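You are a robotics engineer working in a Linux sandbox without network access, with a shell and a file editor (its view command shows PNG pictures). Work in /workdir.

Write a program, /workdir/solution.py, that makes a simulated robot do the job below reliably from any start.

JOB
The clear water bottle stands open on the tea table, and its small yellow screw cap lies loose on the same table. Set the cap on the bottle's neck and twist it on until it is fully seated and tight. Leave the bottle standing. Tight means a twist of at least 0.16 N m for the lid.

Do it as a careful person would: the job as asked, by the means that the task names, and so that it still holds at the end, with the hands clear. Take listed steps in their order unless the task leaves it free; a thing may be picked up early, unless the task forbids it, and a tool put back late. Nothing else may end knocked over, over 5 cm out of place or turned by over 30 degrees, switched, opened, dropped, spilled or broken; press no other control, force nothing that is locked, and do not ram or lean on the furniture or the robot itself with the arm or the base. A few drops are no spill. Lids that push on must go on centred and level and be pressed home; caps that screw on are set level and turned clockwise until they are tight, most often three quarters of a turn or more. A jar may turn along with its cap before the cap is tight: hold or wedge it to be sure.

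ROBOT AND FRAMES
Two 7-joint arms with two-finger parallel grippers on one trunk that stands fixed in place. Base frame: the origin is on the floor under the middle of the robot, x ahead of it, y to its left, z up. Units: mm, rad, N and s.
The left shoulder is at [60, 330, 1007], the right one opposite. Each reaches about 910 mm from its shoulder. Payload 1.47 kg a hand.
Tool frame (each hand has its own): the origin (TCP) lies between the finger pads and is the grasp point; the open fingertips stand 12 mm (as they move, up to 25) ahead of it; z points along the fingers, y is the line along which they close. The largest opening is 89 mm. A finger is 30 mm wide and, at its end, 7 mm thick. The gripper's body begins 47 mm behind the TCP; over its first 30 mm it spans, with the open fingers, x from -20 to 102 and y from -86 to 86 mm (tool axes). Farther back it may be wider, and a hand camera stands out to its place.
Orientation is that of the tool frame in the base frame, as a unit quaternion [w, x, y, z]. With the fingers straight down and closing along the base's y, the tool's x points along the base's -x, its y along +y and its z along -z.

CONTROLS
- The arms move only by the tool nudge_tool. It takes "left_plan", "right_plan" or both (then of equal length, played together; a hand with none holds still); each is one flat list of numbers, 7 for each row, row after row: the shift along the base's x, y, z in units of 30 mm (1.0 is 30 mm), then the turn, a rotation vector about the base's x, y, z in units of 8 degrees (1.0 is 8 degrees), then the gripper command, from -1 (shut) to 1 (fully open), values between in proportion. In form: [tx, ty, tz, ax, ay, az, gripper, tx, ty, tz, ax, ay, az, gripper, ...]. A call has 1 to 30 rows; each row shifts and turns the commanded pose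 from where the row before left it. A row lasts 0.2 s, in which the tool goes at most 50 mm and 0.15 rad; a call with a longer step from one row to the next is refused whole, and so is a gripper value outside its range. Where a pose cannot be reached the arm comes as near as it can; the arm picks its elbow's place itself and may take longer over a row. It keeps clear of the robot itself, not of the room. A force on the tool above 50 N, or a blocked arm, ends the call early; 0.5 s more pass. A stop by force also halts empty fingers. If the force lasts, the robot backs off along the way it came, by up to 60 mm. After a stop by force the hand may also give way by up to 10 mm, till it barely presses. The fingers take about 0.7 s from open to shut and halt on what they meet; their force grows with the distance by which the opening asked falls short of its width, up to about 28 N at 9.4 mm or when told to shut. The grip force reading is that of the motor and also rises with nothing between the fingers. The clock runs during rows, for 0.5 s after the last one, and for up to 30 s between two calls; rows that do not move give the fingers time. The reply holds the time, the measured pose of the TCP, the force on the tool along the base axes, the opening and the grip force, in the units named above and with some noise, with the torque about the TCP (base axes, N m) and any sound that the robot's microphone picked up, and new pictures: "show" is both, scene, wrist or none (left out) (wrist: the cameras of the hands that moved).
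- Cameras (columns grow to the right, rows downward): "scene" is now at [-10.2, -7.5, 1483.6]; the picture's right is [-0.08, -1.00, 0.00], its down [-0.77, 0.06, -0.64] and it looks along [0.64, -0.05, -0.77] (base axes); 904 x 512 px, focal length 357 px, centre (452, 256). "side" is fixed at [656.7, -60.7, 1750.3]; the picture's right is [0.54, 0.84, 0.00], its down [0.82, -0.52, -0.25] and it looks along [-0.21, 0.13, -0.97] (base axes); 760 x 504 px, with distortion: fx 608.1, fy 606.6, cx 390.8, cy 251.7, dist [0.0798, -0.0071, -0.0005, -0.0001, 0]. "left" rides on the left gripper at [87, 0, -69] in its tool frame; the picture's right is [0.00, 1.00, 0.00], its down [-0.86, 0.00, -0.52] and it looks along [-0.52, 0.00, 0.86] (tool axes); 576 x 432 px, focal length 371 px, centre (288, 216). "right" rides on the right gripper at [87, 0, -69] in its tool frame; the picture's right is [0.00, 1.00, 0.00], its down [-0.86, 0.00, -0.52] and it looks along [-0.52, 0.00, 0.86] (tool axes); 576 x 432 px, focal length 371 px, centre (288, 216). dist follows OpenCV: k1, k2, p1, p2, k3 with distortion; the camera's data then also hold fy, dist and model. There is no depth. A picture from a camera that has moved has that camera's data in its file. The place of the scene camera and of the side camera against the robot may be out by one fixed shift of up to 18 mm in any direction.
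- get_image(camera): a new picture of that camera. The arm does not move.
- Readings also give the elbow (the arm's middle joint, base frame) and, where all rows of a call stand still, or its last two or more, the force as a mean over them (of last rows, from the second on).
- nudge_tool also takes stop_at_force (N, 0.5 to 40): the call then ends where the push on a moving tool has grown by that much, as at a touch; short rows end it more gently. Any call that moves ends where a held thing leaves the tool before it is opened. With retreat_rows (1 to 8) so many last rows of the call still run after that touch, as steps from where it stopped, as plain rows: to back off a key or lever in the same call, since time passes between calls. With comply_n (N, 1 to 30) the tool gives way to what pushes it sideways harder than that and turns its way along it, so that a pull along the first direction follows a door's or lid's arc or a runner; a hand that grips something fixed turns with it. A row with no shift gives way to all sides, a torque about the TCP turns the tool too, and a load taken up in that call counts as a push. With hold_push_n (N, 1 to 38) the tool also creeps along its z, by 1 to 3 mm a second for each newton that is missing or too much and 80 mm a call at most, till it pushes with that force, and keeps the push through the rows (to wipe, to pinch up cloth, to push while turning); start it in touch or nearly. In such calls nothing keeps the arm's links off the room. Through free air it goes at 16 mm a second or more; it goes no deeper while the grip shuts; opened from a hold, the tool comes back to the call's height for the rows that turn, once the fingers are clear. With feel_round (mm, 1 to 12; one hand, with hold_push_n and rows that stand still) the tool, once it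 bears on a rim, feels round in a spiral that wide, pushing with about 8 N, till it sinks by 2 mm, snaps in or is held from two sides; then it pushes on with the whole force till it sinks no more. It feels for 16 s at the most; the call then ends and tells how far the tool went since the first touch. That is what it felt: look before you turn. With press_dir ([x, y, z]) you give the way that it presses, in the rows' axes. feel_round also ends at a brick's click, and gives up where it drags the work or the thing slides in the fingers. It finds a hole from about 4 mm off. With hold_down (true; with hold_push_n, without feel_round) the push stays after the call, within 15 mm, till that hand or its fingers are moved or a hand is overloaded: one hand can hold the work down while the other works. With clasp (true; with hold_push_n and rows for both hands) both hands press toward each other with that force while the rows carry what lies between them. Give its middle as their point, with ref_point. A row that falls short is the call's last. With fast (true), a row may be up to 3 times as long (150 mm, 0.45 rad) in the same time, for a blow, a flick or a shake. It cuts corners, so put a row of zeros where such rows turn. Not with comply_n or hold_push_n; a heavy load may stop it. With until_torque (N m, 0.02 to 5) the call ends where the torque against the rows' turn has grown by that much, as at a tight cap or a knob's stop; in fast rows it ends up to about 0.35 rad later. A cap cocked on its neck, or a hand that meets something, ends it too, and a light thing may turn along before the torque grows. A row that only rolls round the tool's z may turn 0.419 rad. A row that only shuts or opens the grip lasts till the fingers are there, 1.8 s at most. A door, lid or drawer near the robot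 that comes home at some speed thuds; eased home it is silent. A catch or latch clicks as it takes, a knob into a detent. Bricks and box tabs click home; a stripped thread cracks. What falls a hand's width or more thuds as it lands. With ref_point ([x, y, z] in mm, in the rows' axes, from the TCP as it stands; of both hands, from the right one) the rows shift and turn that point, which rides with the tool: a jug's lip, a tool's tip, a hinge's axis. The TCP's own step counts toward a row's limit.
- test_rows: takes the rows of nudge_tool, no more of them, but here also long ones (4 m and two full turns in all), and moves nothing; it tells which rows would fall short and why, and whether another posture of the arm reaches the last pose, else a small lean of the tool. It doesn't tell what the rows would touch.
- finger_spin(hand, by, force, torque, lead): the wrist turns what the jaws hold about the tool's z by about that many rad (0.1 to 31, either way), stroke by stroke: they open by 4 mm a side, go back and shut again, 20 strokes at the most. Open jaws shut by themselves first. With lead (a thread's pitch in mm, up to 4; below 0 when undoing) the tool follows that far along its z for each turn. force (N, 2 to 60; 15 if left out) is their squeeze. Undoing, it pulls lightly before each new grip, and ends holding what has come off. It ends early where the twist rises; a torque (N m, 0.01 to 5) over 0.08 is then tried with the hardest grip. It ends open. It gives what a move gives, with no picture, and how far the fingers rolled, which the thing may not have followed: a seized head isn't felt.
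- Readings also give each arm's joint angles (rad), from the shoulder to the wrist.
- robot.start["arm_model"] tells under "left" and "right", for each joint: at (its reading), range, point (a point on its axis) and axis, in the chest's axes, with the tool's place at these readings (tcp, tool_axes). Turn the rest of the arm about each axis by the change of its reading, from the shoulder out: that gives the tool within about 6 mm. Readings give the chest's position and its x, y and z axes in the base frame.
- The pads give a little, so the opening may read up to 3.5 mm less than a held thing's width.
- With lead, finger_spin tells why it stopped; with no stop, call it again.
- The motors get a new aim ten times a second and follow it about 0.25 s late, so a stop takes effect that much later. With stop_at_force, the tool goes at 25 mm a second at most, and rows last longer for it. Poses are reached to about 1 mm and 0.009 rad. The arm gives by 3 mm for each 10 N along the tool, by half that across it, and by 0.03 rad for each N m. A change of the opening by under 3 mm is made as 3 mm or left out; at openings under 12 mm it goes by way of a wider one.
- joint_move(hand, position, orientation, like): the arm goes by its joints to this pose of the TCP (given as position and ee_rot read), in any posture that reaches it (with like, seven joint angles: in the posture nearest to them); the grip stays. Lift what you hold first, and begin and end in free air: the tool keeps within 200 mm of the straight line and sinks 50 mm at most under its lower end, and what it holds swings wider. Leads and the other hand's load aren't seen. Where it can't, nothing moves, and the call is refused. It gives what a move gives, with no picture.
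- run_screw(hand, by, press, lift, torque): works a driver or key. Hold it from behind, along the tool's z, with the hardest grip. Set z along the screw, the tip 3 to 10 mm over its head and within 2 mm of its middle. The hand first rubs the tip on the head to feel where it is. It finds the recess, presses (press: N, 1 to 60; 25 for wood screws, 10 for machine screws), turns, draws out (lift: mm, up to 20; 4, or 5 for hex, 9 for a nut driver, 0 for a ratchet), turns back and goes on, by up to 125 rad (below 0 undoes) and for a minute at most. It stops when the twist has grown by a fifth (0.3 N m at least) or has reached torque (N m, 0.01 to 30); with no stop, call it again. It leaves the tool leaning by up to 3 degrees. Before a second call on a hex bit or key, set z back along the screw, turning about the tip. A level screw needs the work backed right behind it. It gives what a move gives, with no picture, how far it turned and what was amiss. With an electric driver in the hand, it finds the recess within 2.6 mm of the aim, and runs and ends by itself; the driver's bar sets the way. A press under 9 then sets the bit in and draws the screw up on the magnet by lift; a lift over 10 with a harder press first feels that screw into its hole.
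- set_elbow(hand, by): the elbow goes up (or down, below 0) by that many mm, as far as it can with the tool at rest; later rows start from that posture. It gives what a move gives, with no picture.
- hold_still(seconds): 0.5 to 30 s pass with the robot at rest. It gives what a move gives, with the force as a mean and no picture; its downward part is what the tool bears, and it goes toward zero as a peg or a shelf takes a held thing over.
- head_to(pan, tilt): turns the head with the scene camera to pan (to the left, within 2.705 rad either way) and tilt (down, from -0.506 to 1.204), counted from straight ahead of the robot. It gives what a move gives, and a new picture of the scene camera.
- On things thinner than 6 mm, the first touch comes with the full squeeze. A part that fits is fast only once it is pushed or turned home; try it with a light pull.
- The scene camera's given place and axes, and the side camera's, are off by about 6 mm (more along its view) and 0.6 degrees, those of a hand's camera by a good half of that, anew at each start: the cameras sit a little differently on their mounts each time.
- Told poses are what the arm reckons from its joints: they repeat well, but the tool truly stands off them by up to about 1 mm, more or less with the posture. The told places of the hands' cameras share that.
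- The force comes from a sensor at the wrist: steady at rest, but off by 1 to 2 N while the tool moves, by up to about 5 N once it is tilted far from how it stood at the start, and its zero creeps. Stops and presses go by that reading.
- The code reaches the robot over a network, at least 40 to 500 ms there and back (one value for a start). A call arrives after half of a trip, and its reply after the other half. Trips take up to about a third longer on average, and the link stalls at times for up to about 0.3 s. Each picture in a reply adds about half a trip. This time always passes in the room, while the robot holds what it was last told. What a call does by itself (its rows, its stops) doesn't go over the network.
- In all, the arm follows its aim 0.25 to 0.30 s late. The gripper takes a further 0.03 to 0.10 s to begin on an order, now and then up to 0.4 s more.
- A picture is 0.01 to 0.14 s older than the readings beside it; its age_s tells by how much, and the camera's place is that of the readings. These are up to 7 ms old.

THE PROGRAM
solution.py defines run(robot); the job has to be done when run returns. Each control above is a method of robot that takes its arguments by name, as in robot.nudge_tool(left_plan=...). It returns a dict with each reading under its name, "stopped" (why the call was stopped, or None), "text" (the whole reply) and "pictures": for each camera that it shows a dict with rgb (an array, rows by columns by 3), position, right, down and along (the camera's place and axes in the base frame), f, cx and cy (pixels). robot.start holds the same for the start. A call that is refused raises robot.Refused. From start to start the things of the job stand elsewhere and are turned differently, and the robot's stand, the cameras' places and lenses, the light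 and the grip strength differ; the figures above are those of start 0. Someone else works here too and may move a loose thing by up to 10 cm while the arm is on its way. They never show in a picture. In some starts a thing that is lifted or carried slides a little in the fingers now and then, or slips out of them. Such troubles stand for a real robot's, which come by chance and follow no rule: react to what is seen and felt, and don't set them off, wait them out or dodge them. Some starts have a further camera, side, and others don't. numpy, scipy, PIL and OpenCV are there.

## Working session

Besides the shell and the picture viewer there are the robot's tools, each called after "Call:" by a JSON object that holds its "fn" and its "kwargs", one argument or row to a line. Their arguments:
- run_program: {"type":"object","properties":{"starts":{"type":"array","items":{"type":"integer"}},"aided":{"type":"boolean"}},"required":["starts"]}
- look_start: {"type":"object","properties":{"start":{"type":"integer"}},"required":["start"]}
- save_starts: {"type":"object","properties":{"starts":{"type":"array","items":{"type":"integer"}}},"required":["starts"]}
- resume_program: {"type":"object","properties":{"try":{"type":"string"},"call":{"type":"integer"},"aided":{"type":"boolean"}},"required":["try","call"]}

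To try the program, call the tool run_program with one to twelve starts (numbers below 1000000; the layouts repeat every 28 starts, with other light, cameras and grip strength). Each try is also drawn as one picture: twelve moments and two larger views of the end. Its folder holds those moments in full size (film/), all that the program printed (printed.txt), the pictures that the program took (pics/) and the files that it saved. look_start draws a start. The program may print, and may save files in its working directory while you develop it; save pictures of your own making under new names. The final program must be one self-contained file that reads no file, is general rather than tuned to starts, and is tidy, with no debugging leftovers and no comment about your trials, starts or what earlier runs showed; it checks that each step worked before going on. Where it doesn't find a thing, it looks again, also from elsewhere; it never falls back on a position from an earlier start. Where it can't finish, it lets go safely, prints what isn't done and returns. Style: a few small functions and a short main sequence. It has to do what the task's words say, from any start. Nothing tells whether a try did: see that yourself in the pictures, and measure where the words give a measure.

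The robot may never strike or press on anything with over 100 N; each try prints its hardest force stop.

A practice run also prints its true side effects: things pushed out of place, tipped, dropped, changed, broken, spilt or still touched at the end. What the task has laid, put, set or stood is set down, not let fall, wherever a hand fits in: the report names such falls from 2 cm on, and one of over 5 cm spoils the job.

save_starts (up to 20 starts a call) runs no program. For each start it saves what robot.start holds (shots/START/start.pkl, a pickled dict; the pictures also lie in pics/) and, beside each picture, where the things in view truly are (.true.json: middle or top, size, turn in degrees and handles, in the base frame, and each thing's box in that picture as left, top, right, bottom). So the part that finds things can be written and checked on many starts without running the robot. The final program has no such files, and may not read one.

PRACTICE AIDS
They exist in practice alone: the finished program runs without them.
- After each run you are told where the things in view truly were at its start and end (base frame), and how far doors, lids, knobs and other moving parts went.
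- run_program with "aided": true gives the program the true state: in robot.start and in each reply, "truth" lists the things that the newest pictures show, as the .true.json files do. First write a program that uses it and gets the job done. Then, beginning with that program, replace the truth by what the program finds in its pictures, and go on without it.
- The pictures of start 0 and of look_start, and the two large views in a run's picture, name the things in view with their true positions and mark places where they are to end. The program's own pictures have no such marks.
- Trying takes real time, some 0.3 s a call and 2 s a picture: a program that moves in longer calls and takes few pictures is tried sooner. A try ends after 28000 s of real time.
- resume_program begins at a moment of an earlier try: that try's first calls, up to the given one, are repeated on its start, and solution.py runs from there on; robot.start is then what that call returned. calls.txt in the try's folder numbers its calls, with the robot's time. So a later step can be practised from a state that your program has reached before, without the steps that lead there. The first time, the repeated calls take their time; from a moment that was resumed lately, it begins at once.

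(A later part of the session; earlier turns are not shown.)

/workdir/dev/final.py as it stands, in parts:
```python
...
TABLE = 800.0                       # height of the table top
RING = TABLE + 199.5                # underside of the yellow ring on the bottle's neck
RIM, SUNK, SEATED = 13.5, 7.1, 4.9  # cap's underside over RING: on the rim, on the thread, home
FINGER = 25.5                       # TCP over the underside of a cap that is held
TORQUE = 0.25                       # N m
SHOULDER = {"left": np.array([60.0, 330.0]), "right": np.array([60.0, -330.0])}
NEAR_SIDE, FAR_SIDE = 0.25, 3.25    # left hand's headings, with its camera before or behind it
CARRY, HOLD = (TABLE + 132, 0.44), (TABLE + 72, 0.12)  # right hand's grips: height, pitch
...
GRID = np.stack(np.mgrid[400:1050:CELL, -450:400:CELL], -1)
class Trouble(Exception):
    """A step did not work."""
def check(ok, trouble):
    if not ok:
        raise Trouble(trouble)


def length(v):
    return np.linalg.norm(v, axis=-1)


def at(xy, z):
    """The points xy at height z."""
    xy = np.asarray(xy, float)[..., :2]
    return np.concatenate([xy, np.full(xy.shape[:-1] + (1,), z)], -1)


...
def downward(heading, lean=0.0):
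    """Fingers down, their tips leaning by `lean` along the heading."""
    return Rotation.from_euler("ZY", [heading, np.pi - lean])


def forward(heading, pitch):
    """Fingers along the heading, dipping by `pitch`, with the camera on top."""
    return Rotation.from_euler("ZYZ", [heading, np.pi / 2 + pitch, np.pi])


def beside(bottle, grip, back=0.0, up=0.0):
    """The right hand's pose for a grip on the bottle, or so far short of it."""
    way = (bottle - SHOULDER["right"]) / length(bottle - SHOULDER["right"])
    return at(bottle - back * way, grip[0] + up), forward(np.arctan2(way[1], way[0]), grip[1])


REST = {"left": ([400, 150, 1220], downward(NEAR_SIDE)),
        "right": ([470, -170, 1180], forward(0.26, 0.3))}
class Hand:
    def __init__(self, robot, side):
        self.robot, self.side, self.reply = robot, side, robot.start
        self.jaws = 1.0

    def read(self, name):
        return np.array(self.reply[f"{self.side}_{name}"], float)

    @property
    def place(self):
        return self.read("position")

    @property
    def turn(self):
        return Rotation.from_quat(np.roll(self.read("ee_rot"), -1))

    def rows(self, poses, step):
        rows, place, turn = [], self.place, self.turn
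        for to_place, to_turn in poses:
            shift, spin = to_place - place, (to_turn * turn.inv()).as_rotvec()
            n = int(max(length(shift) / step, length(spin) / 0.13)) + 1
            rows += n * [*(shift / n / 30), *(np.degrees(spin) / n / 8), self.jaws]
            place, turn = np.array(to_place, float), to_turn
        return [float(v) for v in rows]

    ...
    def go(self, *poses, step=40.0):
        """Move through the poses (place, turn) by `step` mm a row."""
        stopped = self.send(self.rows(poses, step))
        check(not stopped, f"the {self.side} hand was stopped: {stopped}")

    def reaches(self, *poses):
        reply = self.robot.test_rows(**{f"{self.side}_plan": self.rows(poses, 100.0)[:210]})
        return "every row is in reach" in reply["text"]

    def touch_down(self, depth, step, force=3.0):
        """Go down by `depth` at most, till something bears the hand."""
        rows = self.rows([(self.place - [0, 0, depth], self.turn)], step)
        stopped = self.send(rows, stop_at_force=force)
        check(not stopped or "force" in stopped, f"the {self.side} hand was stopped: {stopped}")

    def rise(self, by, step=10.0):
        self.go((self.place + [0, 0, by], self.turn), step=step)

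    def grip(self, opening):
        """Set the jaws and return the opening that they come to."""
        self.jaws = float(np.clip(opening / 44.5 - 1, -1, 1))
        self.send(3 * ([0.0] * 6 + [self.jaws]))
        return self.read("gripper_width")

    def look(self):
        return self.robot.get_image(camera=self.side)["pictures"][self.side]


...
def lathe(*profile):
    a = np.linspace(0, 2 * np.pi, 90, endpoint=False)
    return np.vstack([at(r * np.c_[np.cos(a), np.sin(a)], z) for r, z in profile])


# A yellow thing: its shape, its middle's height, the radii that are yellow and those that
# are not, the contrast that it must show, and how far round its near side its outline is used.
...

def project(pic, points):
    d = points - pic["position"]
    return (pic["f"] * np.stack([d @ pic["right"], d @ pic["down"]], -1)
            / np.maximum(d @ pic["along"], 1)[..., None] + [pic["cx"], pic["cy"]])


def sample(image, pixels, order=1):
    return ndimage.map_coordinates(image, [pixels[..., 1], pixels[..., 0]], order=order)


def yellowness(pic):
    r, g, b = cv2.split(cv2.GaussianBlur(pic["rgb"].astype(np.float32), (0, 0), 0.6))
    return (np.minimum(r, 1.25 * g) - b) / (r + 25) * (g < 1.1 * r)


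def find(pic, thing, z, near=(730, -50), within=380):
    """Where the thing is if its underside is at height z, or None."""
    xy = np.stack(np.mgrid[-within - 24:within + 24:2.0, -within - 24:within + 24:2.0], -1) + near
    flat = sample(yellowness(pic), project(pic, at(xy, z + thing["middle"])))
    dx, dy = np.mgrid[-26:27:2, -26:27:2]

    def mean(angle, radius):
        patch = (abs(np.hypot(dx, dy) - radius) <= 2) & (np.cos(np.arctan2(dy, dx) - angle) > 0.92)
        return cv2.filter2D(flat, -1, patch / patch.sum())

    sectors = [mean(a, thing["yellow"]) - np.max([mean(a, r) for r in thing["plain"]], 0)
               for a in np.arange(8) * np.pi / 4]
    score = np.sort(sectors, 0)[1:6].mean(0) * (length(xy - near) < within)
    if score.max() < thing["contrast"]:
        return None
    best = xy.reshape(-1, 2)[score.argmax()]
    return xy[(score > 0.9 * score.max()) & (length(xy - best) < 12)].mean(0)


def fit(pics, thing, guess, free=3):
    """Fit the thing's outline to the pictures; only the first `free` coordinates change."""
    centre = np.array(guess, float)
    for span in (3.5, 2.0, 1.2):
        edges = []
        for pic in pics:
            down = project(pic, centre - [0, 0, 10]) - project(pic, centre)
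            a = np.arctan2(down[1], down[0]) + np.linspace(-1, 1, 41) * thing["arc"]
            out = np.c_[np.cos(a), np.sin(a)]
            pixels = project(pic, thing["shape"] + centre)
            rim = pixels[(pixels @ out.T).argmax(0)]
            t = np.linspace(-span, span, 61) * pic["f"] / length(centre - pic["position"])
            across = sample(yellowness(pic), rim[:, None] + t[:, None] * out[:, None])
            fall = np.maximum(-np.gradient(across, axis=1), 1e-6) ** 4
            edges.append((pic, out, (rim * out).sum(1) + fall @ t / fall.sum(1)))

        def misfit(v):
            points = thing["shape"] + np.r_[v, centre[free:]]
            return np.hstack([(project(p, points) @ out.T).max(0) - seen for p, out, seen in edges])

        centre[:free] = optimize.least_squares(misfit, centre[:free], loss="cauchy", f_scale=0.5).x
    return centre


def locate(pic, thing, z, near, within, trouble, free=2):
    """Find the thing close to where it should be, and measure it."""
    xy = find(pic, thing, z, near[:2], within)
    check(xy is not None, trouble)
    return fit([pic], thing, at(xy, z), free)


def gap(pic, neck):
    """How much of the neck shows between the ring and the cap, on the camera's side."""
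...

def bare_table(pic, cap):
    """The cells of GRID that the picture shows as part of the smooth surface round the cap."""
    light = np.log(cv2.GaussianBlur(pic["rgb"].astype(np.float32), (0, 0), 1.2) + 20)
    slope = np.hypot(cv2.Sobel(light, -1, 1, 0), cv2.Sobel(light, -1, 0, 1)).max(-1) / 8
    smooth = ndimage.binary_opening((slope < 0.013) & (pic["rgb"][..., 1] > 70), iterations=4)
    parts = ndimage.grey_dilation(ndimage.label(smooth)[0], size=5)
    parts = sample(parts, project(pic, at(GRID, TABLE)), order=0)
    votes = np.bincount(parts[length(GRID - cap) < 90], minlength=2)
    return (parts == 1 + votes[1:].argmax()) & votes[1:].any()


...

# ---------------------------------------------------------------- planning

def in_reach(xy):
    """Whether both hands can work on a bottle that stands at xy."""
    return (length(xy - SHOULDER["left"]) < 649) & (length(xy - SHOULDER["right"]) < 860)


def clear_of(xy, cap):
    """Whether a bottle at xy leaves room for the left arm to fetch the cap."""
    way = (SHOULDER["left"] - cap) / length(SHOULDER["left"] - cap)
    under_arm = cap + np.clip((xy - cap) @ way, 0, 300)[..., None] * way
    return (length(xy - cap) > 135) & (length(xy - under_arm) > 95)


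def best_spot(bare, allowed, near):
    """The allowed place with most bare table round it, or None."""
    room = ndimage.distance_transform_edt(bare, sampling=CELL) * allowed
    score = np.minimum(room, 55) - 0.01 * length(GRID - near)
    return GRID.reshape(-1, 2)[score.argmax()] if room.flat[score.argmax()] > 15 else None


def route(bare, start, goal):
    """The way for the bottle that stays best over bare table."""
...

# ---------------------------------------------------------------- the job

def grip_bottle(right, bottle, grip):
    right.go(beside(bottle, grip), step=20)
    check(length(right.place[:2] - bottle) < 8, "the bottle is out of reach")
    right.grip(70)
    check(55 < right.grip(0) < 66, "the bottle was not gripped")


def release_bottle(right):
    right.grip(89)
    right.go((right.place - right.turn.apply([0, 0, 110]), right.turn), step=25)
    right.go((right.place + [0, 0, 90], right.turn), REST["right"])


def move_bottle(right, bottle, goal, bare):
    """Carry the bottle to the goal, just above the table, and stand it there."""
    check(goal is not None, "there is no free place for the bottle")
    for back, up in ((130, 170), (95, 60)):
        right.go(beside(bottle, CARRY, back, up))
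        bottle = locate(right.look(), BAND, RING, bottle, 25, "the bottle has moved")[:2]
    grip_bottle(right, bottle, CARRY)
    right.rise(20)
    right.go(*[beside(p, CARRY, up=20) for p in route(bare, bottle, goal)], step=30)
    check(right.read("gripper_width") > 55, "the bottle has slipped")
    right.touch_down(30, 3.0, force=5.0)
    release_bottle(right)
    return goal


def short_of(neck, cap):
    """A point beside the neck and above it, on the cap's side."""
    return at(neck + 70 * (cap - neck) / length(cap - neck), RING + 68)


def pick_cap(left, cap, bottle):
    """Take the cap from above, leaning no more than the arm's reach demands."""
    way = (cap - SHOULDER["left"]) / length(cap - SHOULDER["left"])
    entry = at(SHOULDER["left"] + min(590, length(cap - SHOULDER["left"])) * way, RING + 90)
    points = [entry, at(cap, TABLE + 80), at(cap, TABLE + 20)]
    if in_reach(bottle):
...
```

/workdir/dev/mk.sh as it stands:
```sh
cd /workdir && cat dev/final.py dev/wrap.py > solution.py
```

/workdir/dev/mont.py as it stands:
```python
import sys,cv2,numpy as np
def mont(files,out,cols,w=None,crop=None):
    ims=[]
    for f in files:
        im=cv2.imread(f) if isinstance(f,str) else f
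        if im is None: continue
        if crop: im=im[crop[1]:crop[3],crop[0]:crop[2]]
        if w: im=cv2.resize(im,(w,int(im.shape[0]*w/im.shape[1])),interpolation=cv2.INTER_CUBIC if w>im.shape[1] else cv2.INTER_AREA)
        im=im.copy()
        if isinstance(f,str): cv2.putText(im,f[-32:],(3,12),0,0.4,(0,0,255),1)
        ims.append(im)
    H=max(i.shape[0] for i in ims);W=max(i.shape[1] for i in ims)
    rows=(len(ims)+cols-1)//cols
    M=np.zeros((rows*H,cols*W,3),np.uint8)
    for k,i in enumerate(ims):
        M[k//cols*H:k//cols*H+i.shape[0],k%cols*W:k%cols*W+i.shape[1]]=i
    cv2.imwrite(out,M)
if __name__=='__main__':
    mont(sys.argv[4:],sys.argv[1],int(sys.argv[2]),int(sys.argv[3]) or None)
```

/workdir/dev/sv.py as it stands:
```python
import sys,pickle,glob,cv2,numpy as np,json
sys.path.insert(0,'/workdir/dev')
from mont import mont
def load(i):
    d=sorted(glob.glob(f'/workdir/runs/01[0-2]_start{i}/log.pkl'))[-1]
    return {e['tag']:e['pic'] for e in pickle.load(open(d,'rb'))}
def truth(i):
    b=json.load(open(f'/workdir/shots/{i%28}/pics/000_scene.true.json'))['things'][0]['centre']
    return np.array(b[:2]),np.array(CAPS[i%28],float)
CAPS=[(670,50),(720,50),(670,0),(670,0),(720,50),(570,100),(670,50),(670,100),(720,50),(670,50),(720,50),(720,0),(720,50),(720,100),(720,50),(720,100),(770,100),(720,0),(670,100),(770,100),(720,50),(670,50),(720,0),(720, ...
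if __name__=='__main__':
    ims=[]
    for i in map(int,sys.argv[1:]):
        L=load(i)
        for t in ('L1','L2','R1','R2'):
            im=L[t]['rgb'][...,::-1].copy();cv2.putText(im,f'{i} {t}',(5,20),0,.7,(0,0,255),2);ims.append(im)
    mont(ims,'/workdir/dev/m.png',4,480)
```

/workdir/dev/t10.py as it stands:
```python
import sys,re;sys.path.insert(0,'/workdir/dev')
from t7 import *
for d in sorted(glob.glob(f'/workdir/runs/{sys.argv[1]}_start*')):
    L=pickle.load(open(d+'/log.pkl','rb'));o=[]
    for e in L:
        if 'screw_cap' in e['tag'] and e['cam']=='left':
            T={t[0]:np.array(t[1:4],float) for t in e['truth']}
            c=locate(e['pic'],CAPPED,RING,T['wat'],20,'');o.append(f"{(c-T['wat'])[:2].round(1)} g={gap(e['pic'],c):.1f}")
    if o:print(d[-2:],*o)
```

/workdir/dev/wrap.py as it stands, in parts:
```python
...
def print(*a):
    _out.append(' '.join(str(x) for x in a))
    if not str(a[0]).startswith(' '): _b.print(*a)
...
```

```bash
cd /workdir && python3 - <<'E'
s=open('dev/final.py').read()
a=s.index('# A yellow thing');b=s.index('def project')
s=s[:a]+'''# A yellow thing. For finding it: its middle's height, a radius that is yellow, radii that are
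# not, and the least contrast. For measuring it: its shape, how far round from its near side the
# outline is used, and how widely the outline is searched for.
CAP = dict(middle=6.7, yellow=11, plain=(22,), contrast=0.2, arc=3.05, span=3.5,
           shape=lathe((15.75, 0), (15.75, 11.9), (15.3, 12.95), (14.25, 13.4)))
BAND = dict(middle=1.5, yellow=15, plain=(6, 23), contrast=0.07, arc=1.2, span=7.0,
            shape=lathe((15.5, 0), (15.5, 3)))
CAPPED = dict(BAND, middle=10, yellow=10, plain=(25,), contrast=0.3)


'''+s[b:]
s=s.replace("for span in (3.5, 2.0, 1.2):","for span in (thing[\"span\"], 2.5, 1.2):")
s=s.replace('''            fall = np.maximum(-np.gradient(across, axis=1), 1e-6) ** 4
''','''            outermost = np.maximum.accumulate(across[:, ::-1], 1)[:, ::-1]
            fall = np.maximum(-np.gradient(outermost, axis=1), 1e-6) ** 4
''')
open('dev/final.py','w').write(s)
E
python3 dev/t10.py '01[34]'; python3 dev/t7.py | tail -12
```

```text
29 [-2.6  0.3] g=3.0 [ 3.7 -2.2] g=2.7 [ 3.3 -2.3] g=2.8 [-3.1 -0.3] g=0.0
30 [-3.6  1.7] g=3.1 [ 2.9 -0.9] g=2.9 [ 3.4 -0.8] g=2.9 [-2.8  1.5] g=0.0
33 [0.6 1. ] g=3.2 [ 0.2 -0.9] g=3.0 [-7.6 -2.2] g=3.4 [0.1 0.1] g=0.0
38 [0.4 2.3] g=3.0 [ 0.  -1.4] g=2.4 [-0.7 -2.5] g=2.8 [0.8 1.3] g=0.0
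44 [-0.5 -0.4] g=3.1 [1.9 1.4] g=3.0 [1.  1.8] g=2.9 [-1.1 -0.4] g=0.0
53 [8.1 5.2] g=3.5 [-2.5 -3. ] g=2.9 [-2.6 -3.8] g=3.1 [2.1 3.8] g=0.0
45  -12.8   -3.0  -12.4   -2.8    7.3   -6.3   -2.3   -3.6    1.3   -4.6
47    4.3    1.7    2.6    1.1   -1.4   -7.1   -0.9   -0.9    3.4   -2.9
47    3.0    0.5    1.2   -0.0   -1.6   -7.2    0.7   -0.6    3.4   -1.8
47    1.7    0.3    1.3    0.2   -0.3   -7.3    1.0   -0.2    2.7    0.8
53    2.1    0.3    0.7   -0.5   -1.6   -6.3   -0.7    3.8    3.5   -7.7
53    1.9   -0.2    2.0   -0.2    0.1   -7.1   -0.0    4.4    2.4   -3.9
53    2.7    0.6    2.0    0.3   -0.8   -6.4   -0.3    4.1    2.9   -5.3
55    3.2    1.2    2.0    0.9   -1.1   -6.7    0.5    0.8   -3.7   -1.8
55    2.7    0.1    2.9    0.1    0.2   -7.3    0.6    1.1   -4.2   -4.8
55    3.1    0.7    3.2    0.7    0.0   -7.5    0.4    0.7   -3.6   -2.1
mean [ 2.42  0.75  2.11  0.65 -0.06 -6.95 -0.97  0.12 -0.28 -4.06]
std  [2.9  0.93 2.81 0.87 1.61 0.53 1.93 2.01 2.73 2.64]
```

```bash
cd /workdir && python3 - <<'E'
s=open('dev/final.py').read()
s=s.replace("CAPPED = dict(BAND, middle=10,","CAPPED = dict(BAND, middle=15,")
s=s.replace('''            outermost = np.maximum.accumulate(across[:, ::-1], 1)[:, ::-1]
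            fall = np.maximum(-np.gradient(outermost, axis=1), 1e-6) ** 4
''','''            if thing is CAPPED:
                across = np.maximum.accumulate(across[:, ::-1], 1)[:, ::-1]
            fall = np.maximum(-np.gradient(across, axis=1), 1e-6) ** 4
''')
s=s.replace("arc=1.2, span=7.0","arc=1.2, span=3.5").replace("plain=(25,), contrast=0.3)","plain=(25,), contrast=0.3, span=7.0)")
open('dev/final.py','w').write(s)
E
python3 dev/t10.py '01[34]'; python3 dev/t7.py | tail -2
```

```text
29 [-2.6  0.3] g=3.0 [ 3.7 -2.2] g=2.7 [ 3.3 -2.3] g=2.8 [-3.1 -0.3] g=0.0
30 [-3.6  1.7] g=3.1 [ 2.9 -0.9] g=2.9 [ 3.4 -0.8] g=2.9 [-2.8  1.5] g=0.0
33 [0.5 0.8] g=3.2 [ 0.2 -0.9] g=3.0 [-0.7 -1.3] g=2.8 [0.1 0.1] g=0.0
38 [0.3 2.3] g=2.9 [ 0.  -1.4] g=2.4 [-0.6 -2.5] g=2.7 [0.8 1.3] g=0.0
44 [-0.5 -0.4] g=3.1 [1.9 1.4] g=3.0 [1.  1.8] g=2.9 [-1.1 -0.4] g=0.0
53 [1.1 4.7] g=3.3 [-2.5 -3. ] g=2.9 [-2.6 -3.8] g=3.1 [2.1 3.8] g=0.0
mean [ 2.97  0.88  2.59  0.78 -0.36 -6.95 -0.96  0.13 -0.29 -4.06]
std  [0.66 0.62 0.82 0.58 0.93 0.53 1.93 2.01 2.71 2.67]
```

```bash
cd /workdir && cat > dev/t11.py <<'E'
import sys,re;sys.path.insert(0,'/workdir/dev')
from sv import *
import final
from final import *
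def score(pic,thing,z):
    lo,hi=0.0,1.0
    for c in (0.05,0.1,0.15,0.2,0.25,0.3,0.35,0.4,0.5,0.6,0.7):
        if find(pic,dict(thing,contrast=c),z) is None:return lo
        lo=c
    return lo
for i in range(28):
    b,c=truth(i);L=load(i)
    print(i,b,'edge margins',b[0]-(c[0]-100)-32,c[1]+200-b[1]-32,'capped score',[score(L[t],CAPPED,RING) for t in('L1','L2','R1','R2')])
E
python3 dev/t11.py; grep -m1 -A14 -i "truly\|true" runs/014_start30/printed.txt | head -30; grep -m1 "pic0" runs/014_start30/dev.txt
```

```text
0 [708. -49.] edge margins 106.0 267.0 capped score [0.25, 0.2, 0.25, 0.25]
1 [668. -29.] edge margins 16.0 247.0 capped score [0.25, 0.2, 0.15, 0.2]
2 [625.  63.] edge margins 23.0 105.0 capped score [0.2, 0.1, 0.2, 0.25]
3 [ 754. -188.] edge margins 152.0 356.0 capped score [0.25, 0.2, 0.2, 0.25]
4 [ 740. -127.] edge margins 88.0 345.0 capped score [0.25, 0.25, 0.25, 0.25]
5 [ 814. -120.] edge margins 312.0 388.0 capped score [0.25, 0.15, 0.2, 0.25]
6 [723. 121.] edge margins 121.0 97.0 capped score [0.15, 0.2, 0.25, 0.25]
7 [ 628. -177.] edge margins 26.0 445.0 capped score [0.25, 0.2, 0.25, 0.25]
8 [729. -60.] edge margins 77.0 278.0 capped score [0.25, 0.2, 0.25, 0.2]
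9 [667. -79.] edge margins 65.0 297.0 capped score [0.2, 0.25, 0.2, 0.2]
10 [793.  22.] edge margins 141.0 196.0 capped score [0.25, 0.2, 0.25, 0.25]
11 [ 740. -201.] edge margins 88.0 369.0 capped score [0.25, 0.2, 0.25, 0.2]
12 [ 887. -242.] edge margins 235.0 460.0 capped score [0.3, 0.25, 0.25, 0.25]
13 [759. -75.] edge margins 107.0 343.0 capped score [0.3, 0.2, 0.3, 0.3]
14 [682. 123.] edge margins 30.0 95.0 capped score [0.3, 0.25, 0.3, 0.3]
15 [ 676. -166.] edge margins 24.0 434.0 capped score [0.3, 0.2, 0.3, 0.3]
16 [850. -34.] edge margins 148.0 302.0 capped score [0.3, 0.25, 0.3, 0.3]
17 [740. -96.] edge margins 88.0 264.0 capped score [0.25, 0.25, 0.25, 0.25]
18 [ 629. -205.] edge margins 27.0 473.0 capped score [0.25, 0.2, 0.3, 0.25]
19 [744. -45.] edge margins 42.0 313.0 capped score [0.25, 0.2, 0.25, 0.25]
20 [716. 132.] edge margins 64.0 86.0 capped score [0.2, 0.2, 0.25, 0.25]
21 [ 738. -158.] edge margins 136.0 376.0 capped score [0.3, 0.25, 0.25, 0.3]
22 [ 793. -137.] edge margins 141.0 305.0 capped score [0.25, 0.2, 0.2, 0.2]
23 [ 919. -250.] edge margins 267.0 468.0 capped score [0.3, 0.25, 0.25, 0.2]
24 [ 749. -117.] edge margins 147.0 285.0 capped score [0.25, 0.2, 0.2, 0.25]
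25 [ 812. -152.] edge margins 210.0 370.0 capped score [0.25, 0.2, 0.25, 0.3]
26 [ 637. -188.] edge margins 35.0 406.0 capped score [0.25, 0.2, 0.25, 0.25]
27 [ 871. -255.] edge margins 219.0 423.0 capped score [0.25, 0.2, 0.25, 0.2]
[3] pic0 right look<survey [('wat', 625, 63, 906, 0, 88), ('lid', 670, 0, 806, 0, 0)]
```

```bash
cd /workdir && python3 - <<'E'
s=open('dev/final.py').read()
s=s.replace("contrast=0.3, span=7.0","contrast=0.45, span=7.0")
s=s.replace('''TORQUE = 0.25 ''','''SHADE = 2.9                         # shaded by the fingers, a held cap seems this much farther off
TORQUE = 0.25 ''')
# hand
s=s.replace('''    def look(self):
''','''    def withdraw(self):
        """Open, back away along the fingers, and go up to rest."""
        if self.place[2] < RING + 100:
            self.grip(OPEN[self.side])
            back = self.place - self.turn.apply([0, 0, 110])
            self.go((back, self.turn), (at(back, max(back[2], RING + 90)), self.turn), step=25)
        self.jaws = 1.0
        self.go(REST[self.side])

    def look(self):
''')
s=s.replace('''    def rows(self, poses, step):''','''    @property
    def holding(self):
        return self.jaws == -1 and self.read("gripper_width") > 10

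    def rows(self, poses, step):''')
s=s.replace('''REST = {"left"''','''OPEN = {"left": 55, "right": 89}
REST = {"left"''')
a=s.index('def bare_table');b=s.index('# ---------------------------------------------------------------- planning')
s=s[:a]+'''def bare_table(pic, seed):
    """The cells of GRID that the picture shows as part of the smooth surface round the seed."""
    light = np.log(cv2.GaussianBlur(pic["rgb"].astype(np.float32), (0, 0), 1.2) + 20)
    slope = np.hypot(cv2.Sobel(light, -1, 1, 0), cv2.Sobel(light, -1, 0, 1)).max(-1) / 8
    smooth = ndimage.binary_opening((slope < 0.013) & (pic["rgb"][..., 1] > 70), iterations=4)
    parts = ndimage.grey_dilation(ndimage.label(smooth)[0], size=5)
    parts = sample(parts, project(pic, at(GRID, TABLE)), order=0)
    votes = np.bincount(parts[length(GRID - seed) < 90], minlength=2)
    return (parts == 1 + votes[1:].argmax()) & votes[1:].any()


def survey(left, right):
    """Look over the table: the bottle, the cap (None if it is on the neck) and the bare cells."""
    views = [(right, ([640, -170, 1200], forward(0.26, 0.87))), (right, REST["right"]),
             (left, ([550, 150, 1180], downward(NEAR_SIDE))), (left, REST["left"]),
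             (right, ([560, -60, 1180], forward(0.6, 0.5))),
             (right, ([520, -300, 1180], forward(-0.1, 0.3)))]
    pics = []
    for hand, pose in views:
        hand.go(pose)
        pics.append(hand.look())
        if len(pics) < 4:
            continue
        hand.go(REST[hand.side])
        bottle, cap = find(pics, CAPPED, RING), None
        if bottle is None:
            cap = find(pics, CAP, TABLE)
            bottle = None if cap is None else find(pics, BAND, RING)
        if bottle is not None:
            bare = np.any([bare_table(p, bottle if cap is None else cap) for p in pics], 0)
            return bottle, cap, bare | (length(GRID - bottle) < 45)
    raise Trouble("the bottle or the cap is not to be seen")


'''+s[b:]
a=s.index('def find(');b=s.index('def fit(')
s=s[:a]+'''def likeness(pic, thing, places):
    """How much the picture looks like the thing at each of the places, a grid of 2 mm."""
    flat = sample(yellowness(pic), project(pic, places + [0, 0, thing["middle"]]))
    dx, dy = np.mgrid[-28:29:2, -28:29:2]

    def mean(angle, radius):
        patch = (abs(np.hypot(dx, dy) - radius) <= 2) & (np.cos(np.arctan2(dy, dx) - angle) > 0.92)
        return cv2.filter2D(flat, -1, patch / patch.sum())

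    sectors = [mean(a, thing["yellow"]) - np.max([mean(a, r) for r in thing["plain"]], 0)
               for a in np.arange(8) * np.pi / 4]
    return np.sort(sectors, 0)[1:6].mean(0)


def find(pics, thing, z, near=(730, -50), within=380):
    """Where the thing is if its underside is at height z, or None."""
    xy = np.stack(np.mgrid[-within - 28:within + 28:2.0, -within - 28:within + 28:2.0], -1) + near
    score = max((likeness(p, thing, at(xy, z)) * (length(xy - near) < within) for p in pics), key=np.max)
    print("   score", thing["middle"], round(float(score.max()), 2), xy.reshape(-1, 2)[score.argmax()].round())
    if score.max() < thing["contrast"]:
        return None
    best = xy.reshape(-1, 2)[score.argmax()]
    return xy[(score > 0.9 * score.max()) & (length(xy - best) < 12)].mean(0)


'''+s[b:]
s=s.replace("xy = find(pic, thing, z, near[:2], within)","xy = find([pic], thing, z, near[:2], within)")
a=s.index('# ---------------------------------------------------------------- the job')
s=s[:a]+'''# ---------------------------------------------------------------- the job

def grip_bottle(right, bottle, grip):
    right.go(beside(bottle, grip), step=20)
    check(length(right.place[:2] - bottle) < 8, "the bottle is out of reach")
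    right.grip(70)
    check(55 < right.grip(0) < 66, "the bottle was not gripped")


def move_bottle(right, bottle, top, goal, bare):
    """Carry the bottle to the goal, just above the table, and stand it there."""
    check(goal is not None, "there is no free place for the bottle")
    for back, up in ((130, 170), (95, 65), (55, 38)):
        right.go(beside(bottle, CARRY, back, up))
        bottle = locate(right.look(), top, RING, bottle, 25, "the bottle has moved")[:2]
    grip_bottle(right, bottle, CARRY)
    right.rise(18)
    right.go(*[beside(p, CARRY, up=18) for p in route(bare, bottle, goal)], step=30)
    check(right.read("gripper_width") > 55, "the bottle has slipped")
    right.touch_down(28, 3.0, force=5.0)
    right.withdraw()
    return goal


def short_of(neck, cap):
    """A point beside the neck and above it, on the cap's side."""
    return at(neck + 70 * (cap - neck) / length(cap - neck), RING + 68)


def pick_cap(left, cap, bottle):
    """Take the cap from above, leaning no more than the arm's reach demands."""
    way = (cap - SHOULDER["left"]) / length(cap - SHOULDER["left"])
    entry = at(SHOULDER["left"] + min(590, length(cap - SHOULDER["left"])) * way, RING + 90)
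    points = [entry, at(cap, TABLE + 80), at(cap, TABLE + 20)]
    if in_reach(bottle):
        points += [short_of(bottle, cap), at(bottle, RING + 75)]
    leans = (downward(NEAR_SIDE, lean) for lean in np.arange(0, 0.53, 0.065))
    turn = next((t for t in leans if left.reaches(*[(p + at(8 * way, 0), t) for p in points])), None)
    check(turn is not None, "the cap is out of reach")
    ahead = turn.apply([0, 0, 10])[:2]
    left.grip(50)
    left.go((entry, turn))
    for height in (80, 48):
        left.go((at(cap - ahead, TABLE + height), turn))
        cap = locate(left.look(), CAP, TABLE, cap, 25, "the cap has moved")[:2]
    left.go((at(cap - ahead, TABLE + 33), turn), step=8)
    left.touch_down(16, 2.0)
    check(left.place[2] < TABLE + 31.5, "the fingers did not get down round the cap")
    left.rise(2.8)
    check(28 < left.grip(0) < 35, "the cap was not gripped")
    left.go((at(cap, TABLE + 80), turn), step=20)
    return cap


def set_cap(left, bottle, cap):
    """Lower the cap over the neck, trying close by wherever it lands on the rim."""
    turn = left.turn
    left.go((short_of(bottle, cap), turn))
    first = left.look()
    neck = locate(first, BAND, RING, bottle, 25, "the bottle has moved")
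    ways = [np.array([np.cos(a), np.sin(a), 0]) for a in NEAR_SIDE + np.array([0, 3, 1, 4, 2, 5]) * np.pi / 3]
    for spread in (1.3, 1.3, 2.5):
        left.go((at(neck, RING + 75), turn), step=20)
        pic = left.look()
        neck = fit([first, pic], BAND, locate(pic, BAND, RING, neck, 12, "the bottle has moved"))
        held = locate(pic, CAP, left.place[2] - FINGER, left.place, 15, "the cap has slipped", free=3)
        aim = left.place + neck - held + SHADE * ways[0]
        print("   aim", aim.round(2), "neck", neck.round(2), "held", (held - left.place).round(2))
        for way in [np.zeros(3)] + ways:
            left.go((aim + spread * way + [0, 0, RIM + 3], turn), step=10)
            left.touch_down(14, 1.2)
            print("   try", (left.place - aim).round(2))
            if left.place[2] - aim[2] < (RIM + SUNK) / 2:
                left.grip(OPEN["left"])
                return neck[:2]
    raise Trouble("the cap does not go over the neck")


def inspect(left, bottle, heading):
    """With the open left hand round the cap: the neck's place and the gap under the cap."""
    left.go((at(bottle, RING + SUNK + FINGER), downward(heading)), step=5)
    pic = left.look()
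    neck = locate(pic, CAPPED, RING, bottle, 20, "the cap is not on the neck")
    print("   inspect", neck.round(2), gap(pic, neck))
    return neck[:2], gap(pic, neck)


def screw_cap(left, right, bottle):
    """Hold the bottle low down and twist the cap till it is both seated and tight."""
    near = inspect(left, bottle, NEAR_SIDE)[0]
    far = inspect(left, near, FAR_SIDE)[0]
    camera_error = (far - near) / 2
    right.go(beside(near + camera_error, HOLD, 120, 15))
    grip_bottle(right, near + camera_error, HOLD)
    for _ in range(3):
        axis = inspect(left, far - camera_error, FAR_SIDE)[0] - camera_error
        left.go((at(axis, RING + SUNK + FINGER), downward(FAR_SIDE)), step=5)
        tight = left.spin(9)
        if tight and all(inspect(left, axis, side)[1] < 1 for side in (FAR_SIDE, NEAR_SIDE)):
            return
        if tight:
            left.spin(-4)
    raise Trouble("the cap does not screw home")


def reach_over(left, bottle):
    """Bring the open left hand over a cap that is on the neck already."""
    left.go((at(bottle, RING + 90), downward(NEAR_SIDE)))
    return locate(left.look(), CAPPED, RING, bottle, 25, "the bottle has moved")[:2]


def close_bottle(left, right, bottle, cap, bare):
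    top, free = (CAPPED, in_reach) if cap is None else (BAND, lambda xy: in_reach(xy) & clear_of(xy, cap))
    if not free(bottle):
        bottle = move_bottle(right, bottle, top, best_spot(bare, free(GRID), SHOULDER["left"]), bare)
    if cap is None:
        bottle = reach_over(left, bottle)
    else:
        cap = pick_cap(left, cap, bottle)
        try:
            bottle = set_cap(left, bottle, cap)
        finally:
            if left.holding:
                left.go((at(left.place, max(left.place[2], RING + 68)), left.turn), (at(cap, TABLE + 45), left.turn))
                left.touch_down(30, 2.0)
    screw_cap(left, right, bottle)


def let_go(left, right):
    """Stand the bottle if it is held, and take both hands away."""
    left.withdraw()
    if right.holding:
        right.touch_down(28, 3.0, force=5.0)
    right.withdraw()


def run(robot):
    left, right = Hand(robot, "left"), Hand(robot, "right")
    right.go(([450, -220, 1200], downward(-1.44)), ([470, -170, 1190], forward(0.26, 1.05)))
    home, tight = None, False
    for _ in range(6):
        try:
            bottle, cap, bare = survey(left, right)
            print("   survey", bottle, cap)
            home = bottle if home is None else home
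            if not tight:
                close_bottle(left, right, bottle, cap, bare)
                tight = True
            elif length(bottle - home) > 45:
                move_bottle(right, bottle, CAPPED, best_spot(bare, length(GRID - home) < 15, home), bare)
            else:
                print("Done: the cap is seated and tight, and the bottle stands in its place.")
                return
        except Trouble as trouble:
            print(f"Trouble: {trouble}.")
        let_go(left, right)
    print("Not done:", "the bottle is not back in its place." if tight else "the cap is not screwed on.")
'''
s=s.replace('''    def withdraw(self):''','''    def spin(self, by):
        """Twist what is between the jaws, open them, and tell whether it came tight."""
        self.reply = self.robot.finger_spin(hand=self.side, by=by, force=25, torque=TORQUE * (1 + (by < 0)),
                                            lead=np.copysign(3, by))
        tight = "torque asked for" in str(self.reply["stopped"])
        self.grip(OPEN[self.side])
        return tight

    def withdraw(self):''')
s=s.replace("lead=np.copysign(3, by))","lead=3 if by > 0 else -3)")
open('dev/final.py','w').write(s)
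E
sh dev/mk.sh; python3 -c "import solution"
```

```text
(no output)
```

Call:
{"fn": "run_program", "kwargs": {
  "starts": [35,51,40,45,47,55,42,31,32,34,36,37],
  "aided": true
}}

```text
start 35: the program ran to its end; ended at 197 s after 109 calls; force stops 0; side effects: none; picture: runs/015_start35/film.png
truly, at the start (base frame, mm): water bottle middle [628.0, -177.0, 906.0], turned -145.0 degrees
truly, at the end (base frame, mm): water bottle middle [630.0, -174.0, 906.0], turned -149.0 degrees; lid middle [630.0, -174.0, 1010.0], turned 65.0 degrees; mug middle [730.0, -220.0, 847.0], turned -90.0 degrees
truly, parts that move: kettle lid turns from 0 (shut) to 82 (open) degrees: -0 at the start, -0 to -0 on the way, -0 at the end; kettle switch turns from 0 (shut) to 14 (open) degrees: 0 at the start, 0 to 0 on the way, 0 at the end
Done: the cap is seated and tight, and the bottle stands in its place.

start 51: the program ran to its end; ended at 212 s after 109 calls; force stops 0; side effects: none; picture: runs/015_start51/film.png
truly, at the start (base frame, mm): water bottle middle [919.0, -250.0, 906.0], turned -8.0 degrees
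truly, at the end (base frame, mm): water bottle middle [931.0, -253.0, 906.0], turned -9.0 degrees
truly, parts that move: kettle lid turns from 0 (shut) to 82 (open) degrees: -0 at the start, -0 to -0 on the way, -0 at the end; kettle switch turns from 0 (shut) to 14 (open) degrees: 0 at the start, 0 to 0 on the way, 0 at the end
Done: the cap is seated and tight, and the bottle stands in its place.

start 40: the program ran to its end; ended at 237 s after 126 calls; force stops 0; side effects: water bottle was pushed out of place; picture: runs/015_start40/film.png
truly, at the start (base frame, mm): water bottle middle [887.0, -242.0, 906.0], turned 91.0 degrees
truly, at the end (base frame, mm): water bottle middle [681.0, 201.0, 906.0], turned 121.0 degrees; lid middle [681.0, 201.0, 1010.0], turned 96.0 degrees
truly, parts that move: kettle lid turns from 0 (shut) to 82 (open) degrees: -0 at the start, -0 to -0 on the way, -0 at the end; kettle switch turns from 0 (shut) to 14 (open) degrees: 0 at the start, 0 to 0 on the way, 0 at the end
Trouble: there is no free place for the bottle.
Trouble: there is no free place for the bottle.
Trouble: there is no free place for the bottle.
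Trouble: there is no free place for the bottle.
Trouble: there is no free place for the bottle.
Not done: the bottle is not back in its place.

start 45: the program ran to its end; ended at 280 s after 181 calls; force stops 1, the hardest at 67 N; side effects: none; picture: runs/015_start45/film.png
truly, at the start (base frame, mm): water bottle middle [740.0, -96.0, 906.0], turned 96.0 degrees
truly, at the end (base frame, mm): water bottle middle [681.0, 148.0, 906.0], turned 114.0 degrees
truly, parts that move: kettle lid turns from 0 (shut) to 82 (open) degrees: -0 at the start, -0 to -0 on the way, -0 at the end; kettle switch turns from 0 (shut) to 14 (open) degrees: 0 at the start, 0 to 0 on the way, 0 at the end
Trouble: the left hand was stopped: stopped in row 3 (left hand): the held thing left the tool; the commanded pose is now the measured one.
Trouble: the left hand was stopped: stopped in row 5 (left hand): the force on the tool passed its limit at 67 N (the readings are from after the stop); the commanded pose is now the measured one.
Trouble: there is no free place for the bottle.
Trouble: there is no free place for the bottle.
Trouble: there is no free place for the bottle.
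Trouble: there is no free place for the bottle.
Not done: the cap is not screwed on.

start 47: the program ran to its end; ended at 294 s after 158 calls; force stops 0; side effects: water bottle tipped; water bottle was pushed out of place; water bottle was dropped, not set down; picture: runs/015_start47/film.png
truly, at the start (base frame, mm): water bottle middle [744.0, -45.0, 906.0], turned 64.0 degrees
truly, at the end (base frame, mm): water bottle middle [463.0, 493.0, 32.0], turned -136.0 degrees
truly, parts that move: kettle switch turns from 0 (shut) to 14 (open) degrees: 0 at the start, 0 to 0 on the way, 0 at the end; kettle lid turns from 0 (shut) to 82 (open) degrees: -0 at the start, -0 to -0 on the way, -0 at the end
Trouble: the cap is not on the neck.
Trouble: the bottle has moved.
Trouble: the bottle or the cap is not to be seen.
Trouble: the bottle or the cap is not to be seen.
Trouble: the bottle or the cap is not to be seen.
Trouble: the bottle or the cap is not to be seen.
Not done: the cap is not screwed on.

start 55: the program ran to its end; ended at 478 s after 306 calls; force stops 1, the hardest at 56 N; side effects: water bottle was pushed out of place; picture: runs/015_start55/film.png
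truly, at the start (base frame, mm): water bottle middle [871.0, -255.0, 906.0], turned 73.0 degrees
truly, at the end (base frame, mm): water bottle middle [660.0, 179.0, 906.0], turned 116.0 degrees; lid middle [701.0, -103.0, 806.0], turned -88.0 degrees; kettle switch middle [863.0, -57.0, 838.0], turned to 0.0 degrees (shut 0.0, open 14.0); mug middle [780.0, -320.0, 847.0], turned -90.0 degrees; kettle middle [960.0, -33.0, 914.0], turned -90.0 degrees; kettle lid middle [961.0, -5.0, 1015.0], turned to -0.0 degrees (shut 0.0, open 82.0); kettle base middle [960.0, -2.0, 811.0], turned -90.0 degrees; mug middle [860.0, -450.0, 847.0], turned -90.0 degrees
truly, parts that move: kettle lid turns from 0 (shut) to 82 (open) degrees: -0 at the start, -0 to -0 on the way, -0 at the end; kettle switch turns from 0 (shut) to 14 (open) degrees: 0 at the start, 0 to 0 on the way, 0 at the end
Trouble: the left hand was stopped: stopped in row 5 (left hand): the held thing left the tool; the commanded pose is now the measured one.
Trouble: the left hand was stopped: stopped in row 5 (left hand): the force on the tool passed its limit at 56 N (the readings are from after the stop); the commanded pose is now the measured one.
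Trouble: the left hand was stopped: stopped in row 3 (left hand): the held thing left the tool; the commanded pose is now the measured one.
Trouble: the cap has moved.
Trouble: the cap does not go over the neck.
Trouble: the cap has moved.
Not done: the cap is not screwed on.

start 42: the program ran to its end; ended at 198 s after 107 calls; force stops 0; side effects: none; picture: runs/015_start42/film.png
truly, at the start (base frame, mm): water bottle middle [682.0, 123.0, 906.0], turned 122.0 degrees
truly, at the end (base frame, mm): water bottle middle [685.0, 127.0, 906.0], turned 122.0 degrees; lid middle [685.0, 127.0, 1010.0], turned 92.0 degrees
truly, parts that move: kettle lid turns from 0 (shut) to 82 (open) degrees: -0 at the start, -0 to -0 on the way, -0 at the end; kettle switch turns from 0 (shut) to 14 (open) degrees: 0 at the start, 0 to 0 on the way, 0 at the end
Done: the cap is seated and tight, and the bottle stands in its place.

start 31: the program ran to its end; ended at 214 s after 103 calls; force stops 0; side effects: none; picture: runs/015_start31/film.png
truly, at the start (base frame, mm): water bottle middle [754.0, -188.0, 906.0], turned 39.0 degrees
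truly, at the end (base frame, mm): water bottle middle [755.0, -186.0, 906.0], turned 31.0 degrees; lid middle [755.0, -186.0, 1010.0], turned 57.0 degrees; mug middle [730.0, -320.0, 847.0], turned -90.0 degrees
truly, parts that move: kettle lid turns from 0 (shut) to 82 (open) degrees: -0 at the start, -0 to -0 on the way, -0 at the end; kettle switch turns from 0 (shut) to 14 (open) degrees: 0 at the start, 0 to 0 on the way, 0 at the end
Done: the cap is seated and tight, and the bottle stands in its place.

start 32: the program ran to its end; ended at 198 s after 105 calls; force stops 0; side effects: none; picture: runs/015_start32/film.png
truly, at the start (base frame, mm): water bottle middle [740.0, -127.0, 906.0], turned 17.0 degrees
truly, at the end (base frame, mm): water bottle middle [736.0, -125.0, 906.0], turned 14.0 degrees; lid middle [736.0, -125.0, 1010.0], turned 68.0 degrees
truly, parts that move: kettle lid turns from 0 (shut) to 82 (open) degrees: -0 at the start, -0 to -0 on the way, -0 at the end; kettle switch turns from 0 (shut) to 14 (open) degrees: 0 at the start, 0 to 0 on the way, 0 at the end
Done: the cap is seated and tight, and the bottle stands in its place.

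start 34: the program ran to its end; ended at 242 s after 126 calls; force stops 0; side effects: none; picture: runs/015_start34/film.png
truly, at the start (base frame, mm): water bottle middle [723.0, 121.0, 906.0], turned 105.0 degrees
truly, at the end (base frame, mm): water bottle middle [701.0, 137.0, 906.0], turned 116.0 degrees; lid middle [701.0, 137.0, 1010.0], turned 96.0 degrees; mug middle [730.0, -270.0, 847.0], turned -90.0 degrees
truly, parts that move: kettle lid turns from 0 (shut) to 82 (open) degrees: -0 at the start, -0 to -0 on the way, -0 at the end; kettle switch turns from 0 (shut) to 14 (open) degrees: 0 at the start, 0 to 0 on the way, 0 at the end
Trouble: the cap is not on the neck.
Done: the cap is seated and tight, and the bottle stands in its place.

start 36: the program ran to its end; ended at 216 s after 107 calls; force stops 0; side effects: none; picture: runs/015_start36/film.png
truly, at the start (base frame, mm): water bottle middle [729.0, -60.0, 906.0], turned 92.0 degrees
truly, at the end (base frame, mm): water bottle middle [733.0, -53.0, 906.0], turned 97.0 degrees; lid middle [733.0, -53.0, 1010.0], turned 81.0 degrees
truly, parts that move: kettle lid turns from 0 (shut) to 82 (open) degrees: -0 at the start, -0 to -0 on the way, -0 at the end; kettle switch turns from 0 (shut) to 14 (open) degrees: 0 at the start, 0 to 0 on the way, 0 at the end
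Done: the cap is seated and tight, and the bottle stands in its place.

start 37: the program ran to its end; ended at 216 s after 103 calls; force stops 0; side effects: none; picture: runs/015_start37/film.png
truly, at the start (base frame, mm): water bottle middle [667.0, -79.0, 906.0], turned 54.0 degrees
truly, at the end (base frame, mm): water bottle middle [658.0, -75.0, 906.0], turned 54.0 degrees; lid middle [658.0, -75.0, 1010.0], turned 76.0 degrees; mug middle [730.0, -270.0, 847.0], turned -90.0 degrees
truly, parts that move: kettle lid turns from 0 (shut) to 82 (open) degrees: -0 at the start, -0 to -0 on the way, -0 at the end; kettle switch turns from 0 (shut) to 14 (open) degrees: 0 at the start, 0 to 0 on the way, 0 at the end
Done: the cap is seated and tight, and the bottle stands in its place.
```

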